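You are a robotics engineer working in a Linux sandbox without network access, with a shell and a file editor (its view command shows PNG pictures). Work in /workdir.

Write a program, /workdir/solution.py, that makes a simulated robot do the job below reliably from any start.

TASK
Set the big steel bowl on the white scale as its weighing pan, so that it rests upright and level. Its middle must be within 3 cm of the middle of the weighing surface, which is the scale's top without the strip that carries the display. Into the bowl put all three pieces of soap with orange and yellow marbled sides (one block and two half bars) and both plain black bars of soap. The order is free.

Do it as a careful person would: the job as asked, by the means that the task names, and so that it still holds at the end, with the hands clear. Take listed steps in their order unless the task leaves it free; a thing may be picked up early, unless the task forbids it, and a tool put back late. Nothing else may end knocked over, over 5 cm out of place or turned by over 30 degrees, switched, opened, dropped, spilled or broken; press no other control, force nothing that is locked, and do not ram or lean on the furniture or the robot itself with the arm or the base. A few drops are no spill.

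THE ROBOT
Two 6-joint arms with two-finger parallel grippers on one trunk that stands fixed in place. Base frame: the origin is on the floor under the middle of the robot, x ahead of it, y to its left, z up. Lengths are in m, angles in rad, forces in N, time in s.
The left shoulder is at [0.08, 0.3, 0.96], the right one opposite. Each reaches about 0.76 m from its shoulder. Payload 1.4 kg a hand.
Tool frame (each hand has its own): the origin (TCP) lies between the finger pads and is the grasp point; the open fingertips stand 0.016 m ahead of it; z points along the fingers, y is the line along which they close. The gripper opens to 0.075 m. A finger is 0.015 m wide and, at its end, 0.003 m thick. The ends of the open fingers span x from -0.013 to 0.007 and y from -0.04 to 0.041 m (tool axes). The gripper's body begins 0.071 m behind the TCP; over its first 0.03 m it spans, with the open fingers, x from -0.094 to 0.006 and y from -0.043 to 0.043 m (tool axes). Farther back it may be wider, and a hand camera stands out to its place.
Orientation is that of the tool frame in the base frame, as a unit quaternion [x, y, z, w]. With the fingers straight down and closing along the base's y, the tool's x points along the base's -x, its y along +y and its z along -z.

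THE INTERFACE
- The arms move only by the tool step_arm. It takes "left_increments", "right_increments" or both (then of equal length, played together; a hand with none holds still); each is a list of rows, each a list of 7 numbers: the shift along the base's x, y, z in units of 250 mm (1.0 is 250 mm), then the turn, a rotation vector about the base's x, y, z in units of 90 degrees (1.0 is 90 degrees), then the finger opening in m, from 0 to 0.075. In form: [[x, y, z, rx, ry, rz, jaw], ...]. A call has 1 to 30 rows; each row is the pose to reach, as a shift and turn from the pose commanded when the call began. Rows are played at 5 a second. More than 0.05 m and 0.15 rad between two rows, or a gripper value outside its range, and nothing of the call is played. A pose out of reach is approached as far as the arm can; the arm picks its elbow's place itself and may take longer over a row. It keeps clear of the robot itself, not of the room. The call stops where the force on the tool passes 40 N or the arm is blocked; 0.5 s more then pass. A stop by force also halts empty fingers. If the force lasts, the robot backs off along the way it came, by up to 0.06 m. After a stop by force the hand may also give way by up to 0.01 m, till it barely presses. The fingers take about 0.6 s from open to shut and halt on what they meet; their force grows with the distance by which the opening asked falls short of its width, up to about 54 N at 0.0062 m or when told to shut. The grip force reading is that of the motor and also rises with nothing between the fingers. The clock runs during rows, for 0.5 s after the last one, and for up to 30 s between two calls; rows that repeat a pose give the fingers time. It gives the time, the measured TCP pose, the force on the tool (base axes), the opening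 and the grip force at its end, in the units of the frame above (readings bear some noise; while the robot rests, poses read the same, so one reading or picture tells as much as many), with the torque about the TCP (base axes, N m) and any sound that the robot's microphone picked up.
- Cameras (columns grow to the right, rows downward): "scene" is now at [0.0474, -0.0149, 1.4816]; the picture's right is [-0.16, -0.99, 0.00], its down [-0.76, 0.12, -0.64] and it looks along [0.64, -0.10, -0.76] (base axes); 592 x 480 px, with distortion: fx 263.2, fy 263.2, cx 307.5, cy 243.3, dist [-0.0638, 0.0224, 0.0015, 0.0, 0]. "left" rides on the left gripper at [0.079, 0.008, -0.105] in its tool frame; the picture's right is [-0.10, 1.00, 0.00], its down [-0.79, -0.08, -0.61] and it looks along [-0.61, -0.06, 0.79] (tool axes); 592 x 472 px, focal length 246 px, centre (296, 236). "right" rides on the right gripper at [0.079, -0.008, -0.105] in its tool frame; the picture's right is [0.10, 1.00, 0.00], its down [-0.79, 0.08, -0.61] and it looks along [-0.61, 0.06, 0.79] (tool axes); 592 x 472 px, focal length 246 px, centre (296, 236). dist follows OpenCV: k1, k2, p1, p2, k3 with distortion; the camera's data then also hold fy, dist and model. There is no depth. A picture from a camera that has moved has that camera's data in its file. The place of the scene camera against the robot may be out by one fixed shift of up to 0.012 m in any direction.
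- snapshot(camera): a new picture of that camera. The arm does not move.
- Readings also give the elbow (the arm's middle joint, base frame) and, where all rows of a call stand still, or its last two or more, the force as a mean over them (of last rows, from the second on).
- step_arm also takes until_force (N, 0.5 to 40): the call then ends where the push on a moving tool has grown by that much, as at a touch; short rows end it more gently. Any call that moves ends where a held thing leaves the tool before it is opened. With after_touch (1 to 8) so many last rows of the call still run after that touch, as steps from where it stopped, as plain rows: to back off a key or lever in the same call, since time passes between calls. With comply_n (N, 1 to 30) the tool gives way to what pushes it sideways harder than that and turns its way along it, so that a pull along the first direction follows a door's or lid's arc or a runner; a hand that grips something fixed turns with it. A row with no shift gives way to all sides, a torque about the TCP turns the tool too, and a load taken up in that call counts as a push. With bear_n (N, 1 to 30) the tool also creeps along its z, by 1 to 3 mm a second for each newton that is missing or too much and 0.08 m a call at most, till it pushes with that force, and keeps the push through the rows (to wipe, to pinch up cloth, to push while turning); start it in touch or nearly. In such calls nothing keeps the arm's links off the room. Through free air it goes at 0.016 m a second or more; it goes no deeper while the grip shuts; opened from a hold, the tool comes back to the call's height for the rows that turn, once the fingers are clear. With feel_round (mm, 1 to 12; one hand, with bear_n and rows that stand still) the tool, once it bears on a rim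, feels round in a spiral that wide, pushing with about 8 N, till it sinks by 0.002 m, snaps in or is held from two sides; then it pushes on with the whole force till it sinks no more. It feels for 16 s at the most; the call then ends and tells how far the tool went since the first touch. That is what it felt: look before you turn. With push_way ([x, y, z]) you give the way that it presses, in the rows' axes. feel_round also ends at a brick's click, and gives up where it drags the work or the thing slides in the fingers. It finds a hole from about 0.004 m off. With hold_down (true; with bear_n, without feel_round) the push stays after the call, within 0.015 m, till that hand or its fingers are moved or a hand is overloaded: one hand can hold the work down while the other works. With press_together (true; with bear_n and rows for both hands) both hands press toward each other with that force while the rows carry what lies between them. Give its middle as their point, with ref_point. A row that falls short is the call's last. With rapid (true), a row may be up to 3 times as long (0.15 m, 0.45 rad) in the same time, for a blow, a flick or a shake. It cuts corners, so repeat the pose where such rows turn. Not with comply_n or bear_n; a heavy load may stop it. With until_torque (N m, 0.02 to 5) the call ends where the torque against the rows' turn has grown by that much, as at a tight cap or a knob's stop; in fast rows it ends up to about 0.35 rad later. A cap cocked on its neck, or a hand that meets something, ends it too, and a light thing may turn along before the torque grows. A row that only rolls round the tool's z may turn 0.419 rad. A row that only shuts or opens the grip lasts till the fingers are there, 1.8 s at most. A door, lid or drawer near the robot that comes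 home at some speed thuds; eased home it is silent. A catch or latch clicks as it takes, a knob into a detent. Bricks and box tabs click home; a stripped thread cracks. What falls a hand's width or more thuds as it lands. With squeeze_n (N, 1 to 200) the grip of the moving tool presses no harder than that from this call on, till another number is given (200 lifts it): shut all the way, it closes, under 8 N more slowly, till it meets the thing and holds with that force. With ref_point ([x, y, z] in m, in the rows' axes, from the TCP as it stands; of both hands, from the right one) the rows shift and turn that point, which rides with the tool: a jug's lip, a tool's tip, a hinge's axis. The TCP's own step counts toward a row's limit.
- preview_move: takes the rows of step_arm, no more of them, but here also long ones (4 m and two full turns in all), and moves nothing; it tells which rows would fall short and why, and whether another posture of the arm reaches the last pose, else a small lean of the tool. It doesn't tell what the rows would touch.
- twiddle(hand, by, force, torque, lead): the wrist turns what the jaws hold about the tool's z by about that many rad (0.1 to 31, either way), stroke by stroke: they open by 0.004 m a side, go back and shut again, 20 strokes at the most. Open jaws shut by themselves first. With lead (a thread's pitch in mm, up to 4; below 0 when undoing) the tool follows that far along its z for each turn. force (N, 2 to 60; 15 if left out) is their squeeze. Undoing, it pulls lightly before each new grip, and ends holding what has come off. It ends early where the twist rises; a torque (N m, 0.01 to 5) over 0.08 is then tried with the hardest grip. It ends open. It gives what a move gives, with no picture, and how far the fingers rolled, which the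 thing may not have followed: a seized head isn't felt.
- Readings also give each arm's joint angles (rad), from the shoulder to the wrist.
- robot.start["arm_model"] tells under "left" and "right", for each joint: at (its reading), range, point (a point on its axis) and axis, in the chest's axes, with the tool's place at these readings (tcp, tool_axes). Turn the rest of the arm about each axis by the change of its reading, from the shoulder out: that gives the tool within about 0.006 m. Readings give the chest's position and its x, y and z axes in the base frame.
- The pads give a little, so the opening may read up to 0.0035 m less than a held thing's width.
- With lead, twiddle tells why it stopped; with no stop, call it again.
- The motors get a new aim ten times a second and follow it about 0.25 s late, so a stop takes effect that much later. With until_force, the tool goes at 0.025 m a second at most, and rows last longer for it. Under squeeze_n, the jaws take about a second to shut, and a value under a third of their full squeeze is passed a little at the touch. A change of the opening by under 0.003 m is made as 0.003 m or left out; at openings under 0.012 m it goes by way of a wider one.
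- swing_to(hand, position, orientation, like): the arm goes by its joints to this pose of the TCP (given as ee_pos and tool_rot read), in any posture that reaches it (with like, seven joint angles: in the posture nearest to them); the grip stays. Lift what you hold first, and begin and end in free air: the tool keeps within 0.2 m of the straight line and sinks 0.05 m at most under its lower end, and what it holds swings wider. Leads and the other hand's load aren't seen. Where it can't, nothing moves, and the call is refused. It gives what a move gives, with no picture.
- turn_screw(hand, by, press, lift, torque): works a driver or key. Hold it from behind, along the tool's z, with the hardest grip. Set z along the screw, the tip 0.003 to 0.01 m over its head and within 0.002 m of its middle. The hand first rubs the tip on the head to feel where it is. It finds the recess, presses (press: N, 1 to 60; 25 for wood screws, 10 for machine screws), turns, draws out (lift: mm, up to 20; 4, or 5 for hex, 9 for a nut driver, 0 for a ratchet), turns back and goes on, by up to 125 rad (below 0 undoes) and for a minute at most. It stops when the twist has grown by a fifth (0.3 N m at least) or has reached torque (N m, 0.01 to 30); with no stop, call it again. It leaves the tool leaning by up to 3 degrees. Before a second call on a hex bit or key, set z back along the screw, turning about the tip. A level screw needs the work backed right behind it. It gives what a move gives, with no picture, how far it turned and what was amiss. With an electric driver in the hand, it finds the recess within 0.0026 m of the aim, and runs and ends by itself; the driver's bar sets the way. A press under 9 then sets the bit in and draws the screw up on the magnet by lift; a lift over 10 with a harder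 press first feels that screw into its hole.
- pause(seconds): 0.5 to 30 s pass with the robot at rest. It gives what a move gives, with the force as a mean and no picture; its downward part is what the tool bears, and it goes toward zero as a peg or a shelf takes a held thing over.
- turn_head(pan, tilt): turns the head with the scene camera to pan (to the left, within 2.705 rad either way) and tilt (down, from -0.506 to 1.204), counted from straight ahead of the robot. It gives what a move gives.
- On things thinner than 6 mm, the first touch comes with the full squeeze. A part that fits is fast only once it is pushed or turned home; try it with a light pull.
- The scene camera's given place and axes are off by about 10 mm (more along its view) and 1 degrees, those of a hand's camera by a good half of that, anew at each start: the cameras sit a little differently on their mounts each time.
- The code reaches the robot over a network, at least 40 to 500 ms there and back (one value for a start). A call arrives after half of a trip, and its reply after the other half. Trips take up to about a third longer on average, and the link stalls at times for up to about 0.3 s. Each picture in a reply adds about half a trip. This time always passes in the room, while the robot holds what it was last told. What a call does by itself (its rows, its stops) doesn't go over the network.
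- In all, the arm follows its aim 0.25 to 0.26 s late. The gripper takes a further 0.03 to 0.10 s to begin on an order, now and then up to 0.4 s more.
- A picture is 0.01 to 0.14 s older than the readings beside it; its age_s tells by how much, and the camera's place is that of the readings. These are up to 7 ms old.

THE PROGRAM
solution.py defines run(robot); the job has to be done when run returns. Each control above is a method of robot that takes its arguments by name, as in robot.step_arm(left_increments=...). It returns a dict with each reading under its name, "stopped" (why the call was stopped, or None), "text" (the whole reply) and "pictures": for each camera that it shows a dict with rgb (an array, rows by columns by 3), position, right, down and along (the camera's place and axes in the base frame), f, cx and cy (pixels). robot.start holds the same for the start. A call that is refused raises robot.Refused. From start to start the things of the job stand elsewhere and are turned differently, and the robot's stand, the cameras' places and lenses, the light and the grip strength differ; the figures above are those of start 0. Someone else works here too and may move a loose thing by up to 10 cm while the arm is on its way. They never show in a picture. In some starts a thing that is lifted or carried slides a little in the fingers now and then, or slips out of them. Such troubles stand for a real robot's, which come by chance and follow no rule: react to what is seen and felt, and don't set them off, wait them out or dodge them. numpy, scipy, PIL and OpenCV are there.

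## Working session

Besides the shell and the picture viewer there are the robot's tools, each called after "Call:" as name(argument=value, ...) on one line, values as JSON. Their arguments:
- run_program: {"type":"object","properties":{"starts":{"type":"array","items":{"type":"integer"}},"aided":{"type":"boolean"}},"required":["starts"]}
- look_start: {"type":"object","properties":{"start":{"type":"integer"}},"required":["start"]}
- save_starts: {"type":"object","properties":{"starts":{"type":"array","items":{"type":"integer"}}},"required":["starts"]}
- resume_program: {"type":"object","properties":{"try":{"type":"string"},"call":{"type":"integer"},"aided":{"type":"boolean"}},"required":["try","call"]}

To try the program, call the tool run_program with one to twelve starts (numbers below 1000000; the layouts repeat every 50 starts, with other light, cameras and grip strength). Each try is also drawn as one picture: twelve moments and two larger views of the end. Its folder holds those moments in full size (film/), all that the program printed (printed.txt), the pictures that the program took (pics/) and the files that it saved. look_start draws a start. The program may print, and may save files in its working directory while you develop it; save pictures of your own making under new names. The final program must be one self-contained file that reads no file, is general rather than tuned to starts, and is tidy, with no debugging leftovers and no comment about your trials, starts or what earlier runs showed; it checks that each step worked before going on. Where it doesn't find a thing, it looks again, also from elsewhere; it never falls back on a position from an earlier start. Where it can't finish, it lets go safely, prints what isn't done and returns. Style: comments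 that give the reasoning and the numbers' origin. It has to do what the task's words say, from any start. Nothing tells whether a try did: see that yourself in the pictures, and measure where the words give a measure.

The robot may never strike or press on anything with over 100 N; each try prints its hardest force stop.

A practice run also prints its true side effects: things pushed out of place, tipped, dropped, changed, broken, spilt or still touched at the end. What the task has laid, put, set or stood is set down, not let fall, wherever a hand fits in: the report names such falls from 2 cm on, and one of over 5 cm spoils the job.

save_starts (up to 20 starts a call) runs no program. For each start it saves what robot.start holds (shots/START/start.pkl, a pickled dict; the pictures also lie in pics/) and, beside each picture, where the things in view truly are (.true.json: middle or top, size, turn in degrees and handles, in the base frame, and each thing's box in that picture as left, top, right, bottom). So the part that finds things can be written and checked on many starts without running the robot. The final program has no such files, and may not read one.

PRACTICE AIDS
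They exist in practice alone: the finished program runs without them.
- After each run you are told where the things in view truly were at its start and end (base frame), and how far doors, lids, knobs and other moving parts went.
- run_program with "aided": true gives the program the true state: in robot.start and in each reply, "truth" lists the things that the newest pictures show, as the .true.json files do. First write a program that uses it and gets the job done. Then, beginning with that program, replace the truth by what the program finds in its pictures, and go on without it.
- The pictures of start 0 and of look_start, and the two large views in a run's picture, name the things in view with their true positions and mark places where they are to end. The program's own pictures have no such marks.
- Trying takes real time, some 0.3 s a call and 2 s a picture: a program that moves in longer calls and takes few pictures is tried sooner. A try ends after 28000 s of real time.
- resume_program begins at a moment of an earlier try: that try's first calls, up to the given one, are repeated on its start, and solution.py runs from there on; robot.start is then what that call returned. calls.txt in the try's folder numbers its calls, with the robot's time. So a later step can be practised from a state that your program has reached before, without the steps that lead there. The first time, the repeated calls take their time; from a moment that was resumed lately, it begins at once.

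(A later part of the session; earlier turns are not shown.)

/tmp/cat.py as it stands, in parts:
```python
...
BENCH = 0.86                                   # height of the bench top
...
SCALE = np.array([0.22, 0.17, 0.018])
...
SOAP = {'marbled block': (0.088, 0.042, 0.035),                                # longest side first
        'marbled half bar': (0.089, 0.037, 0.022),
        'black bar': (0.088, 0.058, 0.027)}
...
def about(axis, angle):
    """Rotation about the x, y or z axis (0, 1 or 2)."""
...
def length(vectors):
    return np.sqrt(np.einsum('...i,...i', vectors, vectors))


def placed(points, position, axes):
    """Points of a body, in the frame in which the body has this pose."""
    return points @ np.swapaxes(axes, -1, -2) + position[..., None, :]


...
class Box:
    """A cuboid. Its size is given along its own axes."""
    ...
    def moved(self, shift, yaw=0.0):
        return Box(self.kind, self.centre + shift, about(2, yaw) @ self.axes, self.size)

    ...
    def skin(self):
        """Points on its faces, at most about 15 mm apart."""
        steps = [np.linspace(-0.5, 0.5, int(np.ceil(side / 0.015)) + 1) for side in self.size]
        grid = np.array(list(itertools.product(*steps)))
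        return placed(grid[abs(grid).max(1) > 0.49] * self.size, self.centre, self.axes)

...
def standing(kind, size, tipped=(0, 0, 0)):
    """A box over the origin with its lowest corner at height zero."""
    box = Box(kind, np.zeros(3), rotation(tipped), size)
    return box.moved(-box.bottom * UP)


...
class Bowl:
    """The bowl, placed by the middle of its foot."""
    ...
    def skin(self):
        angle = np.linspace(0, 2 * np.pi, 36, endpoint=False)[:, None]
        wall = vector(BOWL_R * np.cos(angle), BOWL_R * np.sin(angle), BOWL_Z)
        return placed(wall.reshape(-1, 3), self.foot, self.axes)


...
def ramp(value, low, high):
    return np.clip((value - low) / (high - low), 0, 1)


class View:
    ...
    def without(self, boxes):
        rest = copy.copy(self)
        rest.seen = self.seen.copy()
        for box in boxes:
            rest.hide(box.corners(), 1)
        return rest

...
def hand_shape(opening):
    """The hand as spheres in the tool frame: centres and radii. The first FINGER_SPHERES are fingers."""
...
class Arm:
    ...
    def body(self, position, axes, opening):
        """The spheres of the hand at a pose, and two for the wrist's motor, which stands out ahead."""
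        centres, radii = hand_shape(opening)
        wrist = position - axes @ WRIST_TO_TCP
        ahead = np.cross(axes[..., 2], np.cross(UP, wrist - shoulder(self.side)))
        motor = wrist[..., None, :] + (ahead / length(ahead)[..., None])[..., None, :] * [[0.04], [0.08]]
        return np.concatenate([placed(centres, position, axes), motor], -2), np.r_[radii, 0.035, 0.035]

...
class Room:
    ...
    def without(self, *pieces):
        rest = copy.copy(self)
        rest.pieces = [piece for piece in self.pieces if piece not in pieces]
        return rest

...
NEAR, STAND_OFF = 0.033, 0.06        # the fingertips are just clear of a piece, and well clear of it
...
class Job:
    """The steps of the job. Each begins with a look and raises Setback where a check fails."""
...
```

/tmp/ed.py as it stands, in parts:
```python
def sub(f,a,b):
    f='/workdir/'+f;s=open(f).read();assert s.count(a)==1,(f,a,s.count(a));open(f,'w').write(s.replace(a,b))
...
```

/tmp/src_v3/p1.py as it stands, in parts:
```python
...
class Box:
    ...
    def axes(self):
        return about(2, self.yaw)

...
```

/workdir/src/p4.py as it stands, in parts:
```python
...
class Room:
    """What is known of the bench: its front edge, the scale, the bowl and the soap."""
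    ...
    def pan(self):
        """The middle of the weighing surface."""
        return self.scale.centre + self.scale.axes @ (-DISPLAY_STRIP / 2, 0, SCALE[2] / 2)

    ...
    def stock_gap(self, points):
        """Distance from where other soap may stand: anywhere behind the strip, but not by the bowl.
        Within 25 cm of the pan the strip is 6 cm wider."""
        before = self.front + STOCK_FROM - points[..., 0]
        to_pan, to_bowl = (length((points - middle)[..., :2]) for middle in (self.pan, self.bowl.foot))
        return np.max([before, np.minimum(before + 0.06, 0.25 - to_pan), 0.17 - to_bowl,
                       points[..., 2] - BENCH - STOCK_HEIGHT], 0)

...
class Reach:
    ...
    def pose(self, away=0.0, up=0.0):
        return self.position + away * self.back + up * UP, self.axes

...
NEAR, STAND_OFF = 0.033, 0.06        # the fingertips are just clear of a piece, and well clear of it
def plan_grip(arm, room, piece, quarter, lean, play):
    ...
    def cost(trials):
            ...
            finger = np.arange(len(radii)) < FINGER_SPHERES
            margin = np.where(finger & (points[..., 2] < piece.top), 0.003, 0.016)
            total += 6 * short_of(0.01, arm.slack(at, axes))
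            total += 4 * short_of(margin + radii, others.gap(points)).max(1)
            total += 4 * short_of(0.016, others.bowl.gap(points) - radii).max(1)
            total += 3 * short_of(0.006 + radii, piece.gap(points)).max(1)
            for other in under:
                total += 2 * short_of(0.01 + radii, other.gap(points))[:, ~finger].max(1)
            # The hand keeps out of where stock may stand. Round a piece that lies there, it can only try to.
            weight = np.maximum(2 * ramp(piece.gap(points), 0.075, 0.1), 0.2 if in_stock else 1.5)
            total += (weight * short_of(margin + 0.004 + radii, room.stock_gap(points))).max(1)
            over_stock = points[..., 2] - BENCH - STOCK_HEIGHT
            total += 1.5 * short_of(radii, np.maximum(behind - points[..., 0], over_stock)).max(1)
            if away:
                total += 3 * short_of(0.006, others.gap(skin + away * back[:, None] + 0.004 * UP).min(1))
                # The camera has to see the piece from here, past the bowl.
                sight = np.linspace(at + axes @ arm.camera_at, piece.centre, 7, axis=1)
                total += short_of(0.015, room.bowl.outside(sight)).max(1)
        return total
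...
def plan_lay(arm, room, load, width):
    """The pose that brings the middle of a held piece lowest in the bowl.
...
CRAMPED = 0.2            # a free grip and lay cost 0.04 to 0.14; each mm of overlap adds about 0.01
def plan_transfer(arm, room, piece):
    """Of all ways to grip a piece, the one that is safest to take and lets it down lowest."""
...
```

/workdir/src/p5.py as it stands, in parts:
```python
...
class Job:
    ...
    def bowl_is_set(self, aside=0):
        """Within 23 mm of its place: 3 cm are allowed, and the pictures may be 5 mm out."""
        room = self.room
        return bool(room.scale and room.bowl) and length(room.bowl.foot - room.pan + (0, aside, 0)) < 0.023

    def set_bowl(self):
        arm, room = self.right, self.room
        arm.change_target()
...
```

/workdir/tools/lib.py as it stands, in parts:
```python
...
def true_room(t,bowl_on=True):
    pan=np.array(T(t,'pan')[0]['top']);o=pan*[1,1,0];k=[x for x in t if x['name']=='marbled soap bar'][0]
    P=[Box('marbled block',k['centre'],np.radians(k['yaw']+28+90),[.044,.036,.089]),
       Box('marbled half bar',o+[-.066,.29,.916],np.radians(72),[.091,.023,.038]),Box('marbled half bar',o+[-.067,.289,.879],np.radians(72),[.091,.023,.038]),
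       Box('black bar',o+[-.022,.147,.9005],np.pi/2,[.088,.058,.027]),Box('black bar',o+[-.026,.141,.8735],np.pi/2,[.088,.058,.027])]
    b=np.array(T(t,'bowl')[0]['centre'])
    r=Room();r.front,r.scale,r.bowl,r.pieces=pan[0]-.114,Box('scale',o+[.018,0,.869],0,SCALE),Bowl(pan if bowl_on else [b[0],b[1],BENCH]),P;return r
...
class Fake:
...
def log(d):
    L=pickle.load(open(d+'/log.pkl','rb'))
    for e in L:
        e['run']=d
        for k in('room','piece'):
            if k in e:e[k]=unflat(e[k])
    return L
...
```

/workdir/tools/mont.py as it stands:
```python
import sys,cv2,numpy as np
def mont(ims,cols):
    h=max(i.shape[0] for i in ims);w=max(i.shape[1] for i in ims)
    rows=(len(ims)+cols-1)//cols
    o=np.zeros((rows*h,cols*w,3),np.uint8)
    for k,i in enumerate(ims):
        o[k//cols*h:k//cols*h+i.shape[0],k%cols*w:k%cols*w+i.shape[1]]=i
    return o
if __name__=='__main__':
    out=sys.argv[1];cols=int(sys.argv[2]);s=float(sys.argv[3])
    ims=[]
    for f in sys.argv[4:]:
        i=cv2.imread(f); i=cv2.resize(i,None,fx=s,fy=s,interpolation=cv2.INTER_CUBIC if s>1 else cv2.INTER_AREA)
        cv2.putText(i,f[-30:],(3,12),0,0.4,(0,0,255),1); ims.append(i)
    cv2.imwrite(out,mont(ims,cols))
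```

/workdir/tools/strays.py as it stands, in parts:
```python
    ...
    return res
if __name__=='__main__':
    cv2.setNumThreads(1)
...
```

View /workdir/view/a.png

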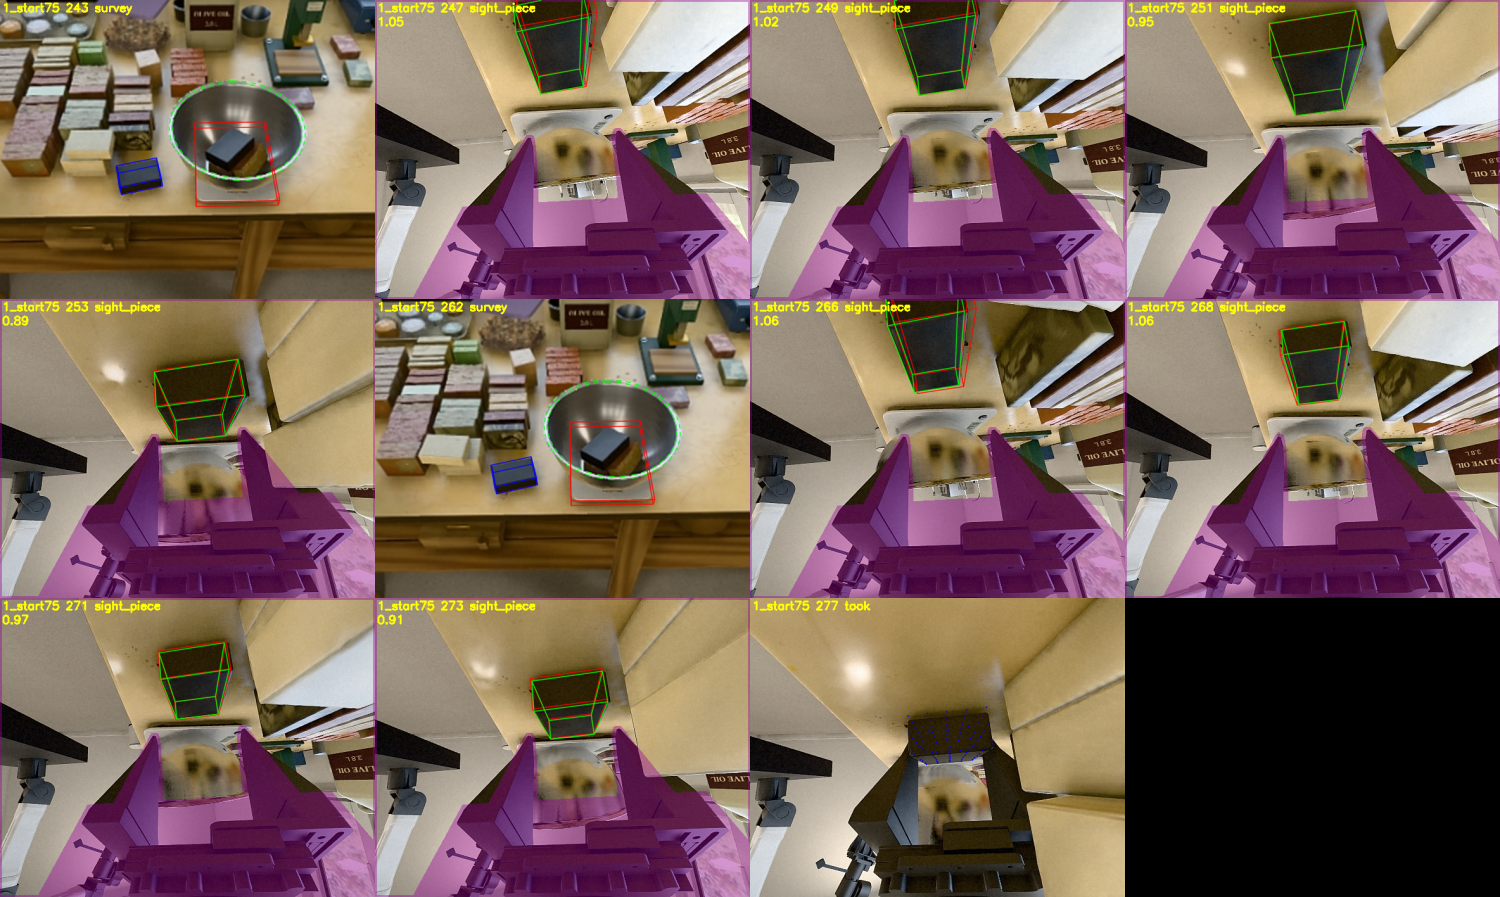

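```bash
cd /workdir && cat tools/carry.py | head -30; python - <<'E'
exec(open('/workdir/tools/lib.py').read())
seen={}
for d in sorted(glob.glob('/workdir/runs/031_start7[368]')):
  L=log(d);pan=[np.array(o['top']) for o in L[0]['truth'] if 'pan' in o['name']][0]*[1,1,0]
  for e in L:
    for o in e.get('truth') or []:
        if 'centre' in o and 'marbled' not in o['name'] and 'tar ' not in o['name'] and 'bowl' not in o['name']:
            c=np.array(o['centre'])-pan
            if c[0]<.13: seen.setdefault((o['name'],tuple(np.round(c/.012).astype(int))),(np.round(c*1000),o.get('size'),o.get('yaw')))
for k,v in sorted(seen.items(),key=lambda kv:kv[1][0][1]):print(k[0],*v)
E
```

```text
# usage: carry.py RUNGLOB : replans the carry of each black bar and prints the gaps to the bowl along it
exec(open('/workdir/tools/lib.py').read())
M={}
for d in sorted(glob.glob('/workdir/runs/'+sys.argv[1])):
    L=log(d);moves,plays=pickle.load(open(d+'/moves.pkl','rb'))
    for i,e in enumerate(L):
        if e['what']!='peek' or e['label']!='took' or len(e['load'])>200 or L[i-1].get('piece') is None:continue
        pc=L[i-1]['piece']
        if pc.kind!='black bar' and len(sys.argv)<3:continue
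        nxt=[x for x in L[i+1:i+2] if x['what']=='sight_bowl']
        if not nxt:continue
        room=L[i-1]['room'];room.pieces=[p for p in room.pieces if length(p.centre-pc.centre)>.001]
        job=Job(Fake(0));arm=job.left;arm.errors[:]=0
        pl=[p for p in plays if e['call']<p[5]<nxt[0]['call'] and p[0]==1]
        rd=L[i-1]['reading'];ps=L[i-1]['pose']
        arm.load=e['load'];arm.width=arm.held_width=e['width'];arm.opening=0
        k=int(np.argmax([length(pose_for(1,a[2])[0]-pose_for(1,b[2])[0]) for a,b in zip(pl,pl[1:])]))
        arm.errors[6:9]=ps[0]-rd[0];dR=ps[1]@rd[1].T
        p0,R0=pose_for(1,pl[k][2]);p1,R1=pose_for(1,pl[k+1][1])
        gp,gR=e['pose'];arm.joints=joints_for(1,gp-arm.errors[6:9],gR)[0]
        lp,_=plan_lift(arm,room,Reach(gp,gR,UP,0));arm.joints=joints_for(1,lp-arm.errors[6:9],gR)[0];got=[];t0=time.time()
        arm.play=lambda poses,*a,**k:got.extend(poses)
        arm.travel(p1+arm.errors[6:9]-.006*UP,dR@R1,room)
        out=[];t0=time.time()-t0
        for p,R in got:
            p=p+arm.errors[6:9]-.006*UP;pts,rad=arm.body(p,R,arm.width)
            out.append((min((room.bowl.gap(pts)-rad)),room.bowl.gap(placed(arm.load,p,R)).min(),min(room.stock_gap(pts)-rad),room.stock_gap(placed(arm.load,p,R)).min(),(p+R@arm.load.mean(0))[0]-room.front))
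        out=np.array(out)*1000
        hit=max(f[1] for f in nxt[0]['fits'])<.22
        print(d[-11:],e['call'],'HIT' if hit else '   ','%.0fs'%t0,str(np.round((lp-gp)*1000).astype(int).tolist()[:2]).replace(' ',''),'bowl h%.0f l%.0f/%.0f stock h%.0f l%.0f edge %.0f'%(out[:,0].min(),out[0,1],out[2:,1].min(),*out[:,2:].min(0)))
kitchen scale [ 18.   0. 869.] [0.17, 0.22, 0.018] 90.0
kitchen scale [ 18.   0. 869.] [0.17, 0.22, 0.018] 90.0
kitchen scale tare button [104.  55. 879.] None None
soap crumb [-33. 197. 861.] [0.005, 0.003, 0.002] -75.0
soap crumb [  8. 205. 861.] [0.006, 0.013, 0.002] -82.0
soap crumb [-57. 212. 861.] [0.002, 0.003, 0.001] -90.0
soap shaving [-61. 218. 861.] [0.003, 0.012, 0.002] -120.0
charcoal soap bar [ 67. 229. 893.] [0.089, 0.019, 0.067] -90.0
plum soap bar [103. 232. 894.] [0.093, 0.026, 0.069] -90.0
plain soap bar [ 17. 303. 929.] [0.09, 0.06, 0.027] -90.0
plain soap bar [ 15. 320. 900.] [0.089, 0.06, 0.03] -90.0
plain soap bar [ 15. 321. 873.] [0.089, 0.058, 0.025] -90.0
sage soap bar [107. 339. 893.] [0.093, 0.024, 0.066] -90.0
sage soap bar [ 83. 340. 893.] [0.09, 0.023, 0.067] -90.0
clay soap bar [ -4. 444. 893.] [0.083, 0.02, 0.065] -90.0
clay soap bar [ 18. 444. 893.] [0.087, 0.023, 0.065] -90.0
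rose soap bar [ 60. 444. 892.] [0.09, 0.02, 0.064] -90.0
rose soap bar [ 83. 444. 892.] [0.089, 0.025, 0.065] -90.0
clay soap bar [ 18. 444. 893.] [0.087, 0.023, 0.065] -90.0
rose soap bar [ 40. 445. 893.] [0.09, 0.02, 0.065] -90.0
rose soap bar [109. 445. 893.] [0.09, 0.025, 0.065] -90.0
```

```bash
cd /workdir && cat > tools/gripmc.py <<'E'
# usage: gripmc.py N variant... : random strayed pieces, true gaps between the planned hand and the stock
exec(open('/workdir/tools/lib.py').read())
def stock(o):
    I=np.eye(3);B=lambda c,s:Box('',o+np.array(c)/1000,I,np.array(s)/1000)
    return [B((17,303,929),(60,90,27)),B((15,320,887),(60,89,56)),B((136,444,893),(300,88,66)),B((207,230,893),(300,90,67)),B((221,340,893),(300,91,67))]
def scene(seed):
    r=np.random.default_rng(seed);pan=np.array([r.choice([.512,.562,.612]),r.choice([-.03,-.08,-.13]),.878]);o=pan*[1,1,0]
    room=Room();room.front=pan[0]-.114;room.scale=Box('scale',o+[.018,0,.869],np.eye(3),SCALE);room.bowl=Bowl(pan-[.005,0,0]);S=stock(o)
    kind=r.choice(list(SOAP),p=[.2,.35,.45]);l,w,t=SOAP[kind];size=(l,w,t) if r.random()<.6 or kind=='black bar' else (l,t,w)
    others=[] if kind=='black bar' else [Box('black bar',o+[-.024,.144,z],about(2,np.pi/2),SOAP['black bar']) for z in(.8735,.9005)]
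    while True:
        p=standing(kind,size).moved(o+[r.uniform(-.09,.04),r.uniform(.17,.27) if r.random()<.6 else r.uniform(.27,.5),BENCH],r.uniform(0,np.pi))
        g=min(b.gap(p.skin()).min() for b in S+others+[room.scale])
        if g>.001 and (min(b.gap(p.skin()).min() for b in S)<.035):break
    room.pieces=others+[p];room.settled=[p.moved(np.array([0,1,0]))]+others
    room.pile=[] if 'block' in kind else [Box('marbled block',pan+[0,0,.024],about(2,.8),SOAP['marbled block'])]
    return room,p,S
if __name__=='__main__':
  N=int(sys.argv[1]);job=Job(Fake(0));arm=job.left;arm.errors[:]=0
  base=open('/workdir/src/p4.py').read()
  for var in sys.argv[2:]:
    s=base
    for pair in var.split(';;'):
        if '=>' in pair:a,b=pair.split('=>');assert a in s,a;s=s.replace(a,b)
    exec(s);out=[]
    for seed in range(N):
        room,p,S=scene(seed);g=plan_transfer(arm,room,p)
        gap=min((b.gap(pts)-rad).min() for away in np.linspace(0,STAND_OFF,5) for pts,rad in [arm.body(*g.pose(away),g.opening)] for b in S)
        lay=plan_lay(arm,room,(p.skin()-g.position)@g.axes,g.width).cost
        out.append((gap*1000,g.cost,lay,1000*max(0,.003-room.stock_gap(p.skin()).min()),g.opening-g.width,np.degrees(np.arccos(-g.axes[2,2]))))
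    out=np.array(out);pickle.dump(out,open('/tmp/mc_%d.pkl'%(hash(var)%1000),'wb'))
    print(var[-70:],'\n  gap<0: %d  <-5: %d <4: %d'%tuple((out[:,0]<t).sum() for t in(0,-5,4)),'cost',np.percentile(out[:,1],[50,90]),'lay',np.percentile(out[:,2],[50,90,100]),'cramped',(out[:,1]>CRAMPED).sum(),'narrow',(out[:,4]<.016).sum())
    print('  ',[(i,int(o[0]),int(o[3])) for i,o in enumerate(out) if o[0]<2])
E
export OMP_NUM_THREADS=1; (time python tools/gripmc.py 50 base > /tmp/a.txt) 2>&1 | grep real & python tools/gripmc.py 50 "0.2 if in_stock else 1.5=>1.5 - 1.3 * ramp(in_stock, 0.01, 0.04)" > /tmp/b.txt; wait; cat /tmp/a.txt /tmp/b.txt
```

```text
real	1m38.445s
base 
  gap<0: 15  <-5: 14 <4: 18 cost [0.077 0.137] lay [0.067 0.094 0.114] cramped 2 narrow 11
   [(6, -22, 16), (9, -14, 14), (14, -12, 9), (15, -10, 15), (16, -10, 10), (19, -11, 2), (22, -20, 28), (35, -5, 9), (36, 1, 0), (37, -6, 6), (38, -16, 0), (39, -6, 17), (41, -13, 15), (42, -4, 9), (45, -19, 8), (49, -6, 20)]
0.2 if in_stock else 1.5=>1.5 - 1.3 * ramp(in_stock, 0.01, 0.04) 
  gap<0: 11  <-5: 9 <4: 12 cost [0.09  0.202] lay [0.067 0.095 0.111] cramped 6 narrow 10
   [(6, -15, 16), (9, -6, 14), (14, -9, 9), (15, -10, 15), (16, -1, 10), (19, 0, 2), (22, -19, 28), (35, -22, 9), (36, 1, 0), (41, -16, 15), (42, -9, 9), (45, -9, 8)]
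```

```bash
cd /workdir && python - <<'E'
s=open('tools/gripmc.py').read()
s=s.replace("room,p,S=scene(seed);g=","room,p,S=scene(seed)\n        if 'oracle' in var:room.stock_gap=lambda pts:np.min([b.gap(pts) for b in S],0)\n        g=")
s=s.replace("        lay=plan_lay","        gaps=np.array([np.min([b.gap(pts)-rad for b in S],0) for away in np.linspace(0,STAND_OFF,5) for pts,rad in [arm.body(*g.pose(away),g.opening)]]);w=np.unravel_index(gaps.argmin(),gaps.shape)\n        if gap<0:print('    ',seed,p.kind,np.round(p.size*1000),np.round((p.centre-room.pan)[:2]*1000),int(np.degrees(np.arctan2(p.axes[1,0],p.axes[0,0]))),'free %.0f'%(1000*min(b.gap(p.skin()).min() for b in S)),'gap %.0f'%(gap*1000),'away',w[0],'part',np.round(hand_shape(g.opening)[0][min(w[1],-1+len(hand_shape(g.opening)[0]))]*1000),'cost %.2f'%g.cost)\n        lay=plan_lay")
open('tools/gripmc.py','w').write(s)
E
export OMP_NUM_THREADS=1; python tools/gripmc.py 50 "oracle;;0.2 if in_stock else 1.5=>2.0" > /tmp/a.txt & python tools/gripmc.py 50 "0.2 if in_stock else 1.5=>2.0" > /tmp/b.txt; wait; cat /tmp/a.txt /tmp/b.txt
```

```text
     6 marbled half bar [89. 37. 22.] [ 23. 214.] 105 free 9 gap -9 away 0 part [  85.    0. -113.] cost 0.19
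     9 marbled half bar [89. 22. 37.] [ 29. 214.] 87 free 15 gap -4 away 0 part [ 5. 27. 15.] cost 0.19
     15 black bar [88. 58. 27.] [ 26. 193.] 96 free 3 gap -9 away 0 part [  85.    0. -113.] cost 0.25
     16 marbled half bar [89. 37. 22.] [  0. 239.] 172 free 10 gap -2 away 0 part [-50.  31. -31.] cost 0.11
     22 marbled block [88. 42. 35.] [ 19. 226.] 109 free 1 gap -12 away 0 part [ -4.  43. -46.] cost 0.21
     35 marbled half bar [89. 22. 37.] [ 33. 170.] 81 free 7 gap -5 away 0 part [  85.    0. -113.] cost 0.22
     36 marbled half bar [89. 22. 37.] [-38. 388.] 96 free 7 gap -0 away 0 part [  1. -29. -19.] cost 0.13
     41 black bar [88. 58. 27.] [-12. 232.] 131 free 2 gap -11 away 0 part [-7. 40. -0.] cost 0.19
     42 marbled half bar [89. 22. 37.] [ 36. 207.] 84 free 6 gap -6 away 0 part [  1.  22. -19.] cost 0.19
oracle;;0.2 if in_stock else 1.5=>2.0 
  gap<0: 9  <-5: 6 <4: 11 cost [0.087 0.19 ] lay [0.066 0.091 0.114] cramped 3 narrow 10
   [(6, -8, 0), (9, -4, 0), (15, -9, 0), (16, -2, 0), (19, 1, 0), (22, -11, 1), (35, -5, 0), (36, 0, 0), (41, -11, 0), (42, -5, 0), (45, 1, 0)]
     6 marbled half bar [89. 37. 22.] [ 23. 214.] 105 free 9 gap -15 away 0 part [ -6.  36. -61.] cost 0.26
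     9 marbled half bar [89. 22. 37.] [ 29. 214.] 87 free 15 gap -12 away 0 part [ -6. -28. -61.] cost 0.30
     14 marbled half bar [89. 22. 37.] [  3. 227.] 134 free 10 gap -9 away 1 part [-28.  28.  -9.] cost 0.21
     15 black bar [88. 58. 27.] [ 26. 193.] 96 free 3 gap -19 away 0 part [  85.    0. -113.] cost 0.32
     22 marbled block [88. 42. 35.] [ 19. 226.] 109 free 1 gap -16 away 0 part [ -4.  36. -46.] cost 0.27
     35 marbled half bar [89. 22. 37.] [ 33. 170.] 81 free 7 gap -4 away 0 part [ -2. -20.  15.] cost 0.33
     41 black bar [88. 58. 27.] [-12. 232.] 131 free 2 gap -15 away 0 part [-38.  42. -19.] cost 0.21
     42 marbled half bar [89. 22. 37.] [ 36. 207.] 84 free 6 gap -9 away 0 part [ -6. -28. -61.] cost 0.29
0.2 if in_stock else 1.5=>2.0 
  gap<0: 8  <-5: 7 <4: 12 cost [0.094 0.264] lay [0.068 0.091 0.111] cramped 9 narrow 11
   [(6, -14, 16), (9, -12, 14), (14, -9, 9), (15, -19, 15), (16, 0, 10), (19, 1, 2), (22, -15, 28), (35, -3, 9), (36, 1, 0), (41, -15, 15), (42, -9, 9), (45, 0, 8)]
```

```bash
cd /workdir && python - <<'E'
s=open('tools/gripmc.py').read()
s=s.replace("        if gap<0:print(","        if gap<0 and 'verbose' in var:print(")
s=s.replace("np.degrees(np.arccos(-g.axes[2,2]))))","np.degrees(np.arccos(-g.axes[2,2])),1000*min((room.without(p).gap(pts)-rad).min() for away in (0,NEAR,STAND_OFF) for pts,rad in [arm.body(*g.pose(away),g.opening)]),1000*(p.top-placed(hand_shape(g.width)[0][:48],*g.pose())[:,2].reshape(2,-1).min(1).max())))")
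s=s.replace("    print('  ',[(i","    print('   others gap',np.percentile(out[:,6],[0,3,10]),'tip depth',np.percentile(out[:,7],[0,3,10]),'sum intrusion',-np.minimum(out[:,0],0).sum())\n    if 'verbose' in var:print('  ',[(i")
open('tools/gripmc.py','w').write(s)
E
export OMP_NUM_THREADS=1; python tools/gripmc.py 100 base "0.2 if in_stock else 1.5=>1.5 - 1.3 * ramp(in_stock, 0.02, 0.05)" > /tmp/a.txt & python tools/gripmc.py 100 "0.2 if in_stock else 1.5=>2 - 1.8 * ramp(in_stock, 0.02, 0.05)" "0.2 if in_stock else 1.5=>1.5 - 1.3 * ramp(in_stock, 0.02, 0.05);;(0.7, -0.25, -0.7)=>(0.7, 0.25, -0.25, -0.7)" > /tmp/b.txt; wait; cat /tmp/a.txt /tmp/b.txt
```

```text
base 
  gap<0: 23  <-5: 20 <4: 30 cost [0.075 0.127] lay [0.069 0.093 0.114] cramped 2 narrow 15
   others gap [-4.733  3.115  4.571] tip depth [ 8.064 10.78  13.979] sum intrusion 265.759047660638
0.2 if in_stock else 1.5=>1.5 - 1.3 * ramp(in_stock, 0.02, 0.05) 
  gap<0: 18  <-5: 14 <4: 22 cost [0.081 0.185] lay [0.069 0.091 0.115] cramped 7 narrow 16
   others gap [-5.059  2.877  4.345] tip depth [ 7.888 11.691 13.942] sum intrusion 175.3526932426986
0.2 if in_stock else 1.5=>2 - 1.8 * ramp(in_stock, 0.02, 0.05) 
  gap<0: 15  <-5: 14 <4: 20 cost [0.084 0.211] lay [0.069 0.09  0.111] cramped 13 narrow 18
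   others gap [-5.078  2.891  3.95 ] tip depth [ 6.125 10.589 13.637] sum intrusion 169.0798779915337
mp(in_stock, 0.02, 0.05);;(0.7, -0.25, -0.7)=>(0.7, 0.25, -0.25, -0.7) 
  gap<0: 17  <-5: 14 <4: 21 cost [0.082 0.186] lay [0.068 0.091 0.115] cramped 8 narrow 17
   others gap [-4.716  2.901  4.494] tip depth [ 9.526 11.283 13.995] sum intrusion 171.1506374807281
```

```bash
cd /workdir && python - <<'E'
exec(open('/tmp/ed.py').read())
sub('src/p4.py','''            # The hand keeps out of where stock may stand. Round a piece that lies there, it can only try to.
            weight = np.maximum(2 * ramp(piece.gap(points), 0.075, 0.1), 0.2 if in_stock else 1.5)
''','''            # The hand keeps out of where stock may stand. Round a piece that lies deep in there, it can only try to.
            weight = np.maximum(2 * ramp(piece.gap(points), 0.075, 0.1), 1.5 - 1.3 * ramp(in_stock, 0.02, 0.05))
''')
sub('src/p5.py','''        """Within 23 mm of its place: 3 cm are allowed, and the pictures may be 5 mm out."""
        room = self.room
        return bool(room.scale and room.bowl) and length(room.bowl.foot - room.pan + (0, aside, 0)) < 0.023
''','''        """Within 23 mm of its place: 3 cm are allowed, and the pictures may be 5 mm out.
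        The empty bowl has to do 4 mm better, as the soap may yet nudge it by that much."""
        room = self.room
        allowed = 0.023 if room.pile or room.pieces and self.attempts['marbled block'] else 0.019
        return bool(room.scale and room.bowl) and length(room.bowl.foot - room.pan + (0, aside, 0)) < allowed
''')
sub('src/p5.py',"allowed = 0.023 if room.pile or room.pieces and self.attempts['marbled block'] else 0.019","allowed = 0.023 if room.pile else 0.019")
E
awk 'length>120{print FILENAME":"FNR": "length}' src/p*.py; ./mk.sh
```

```text
1789 solution.py
```

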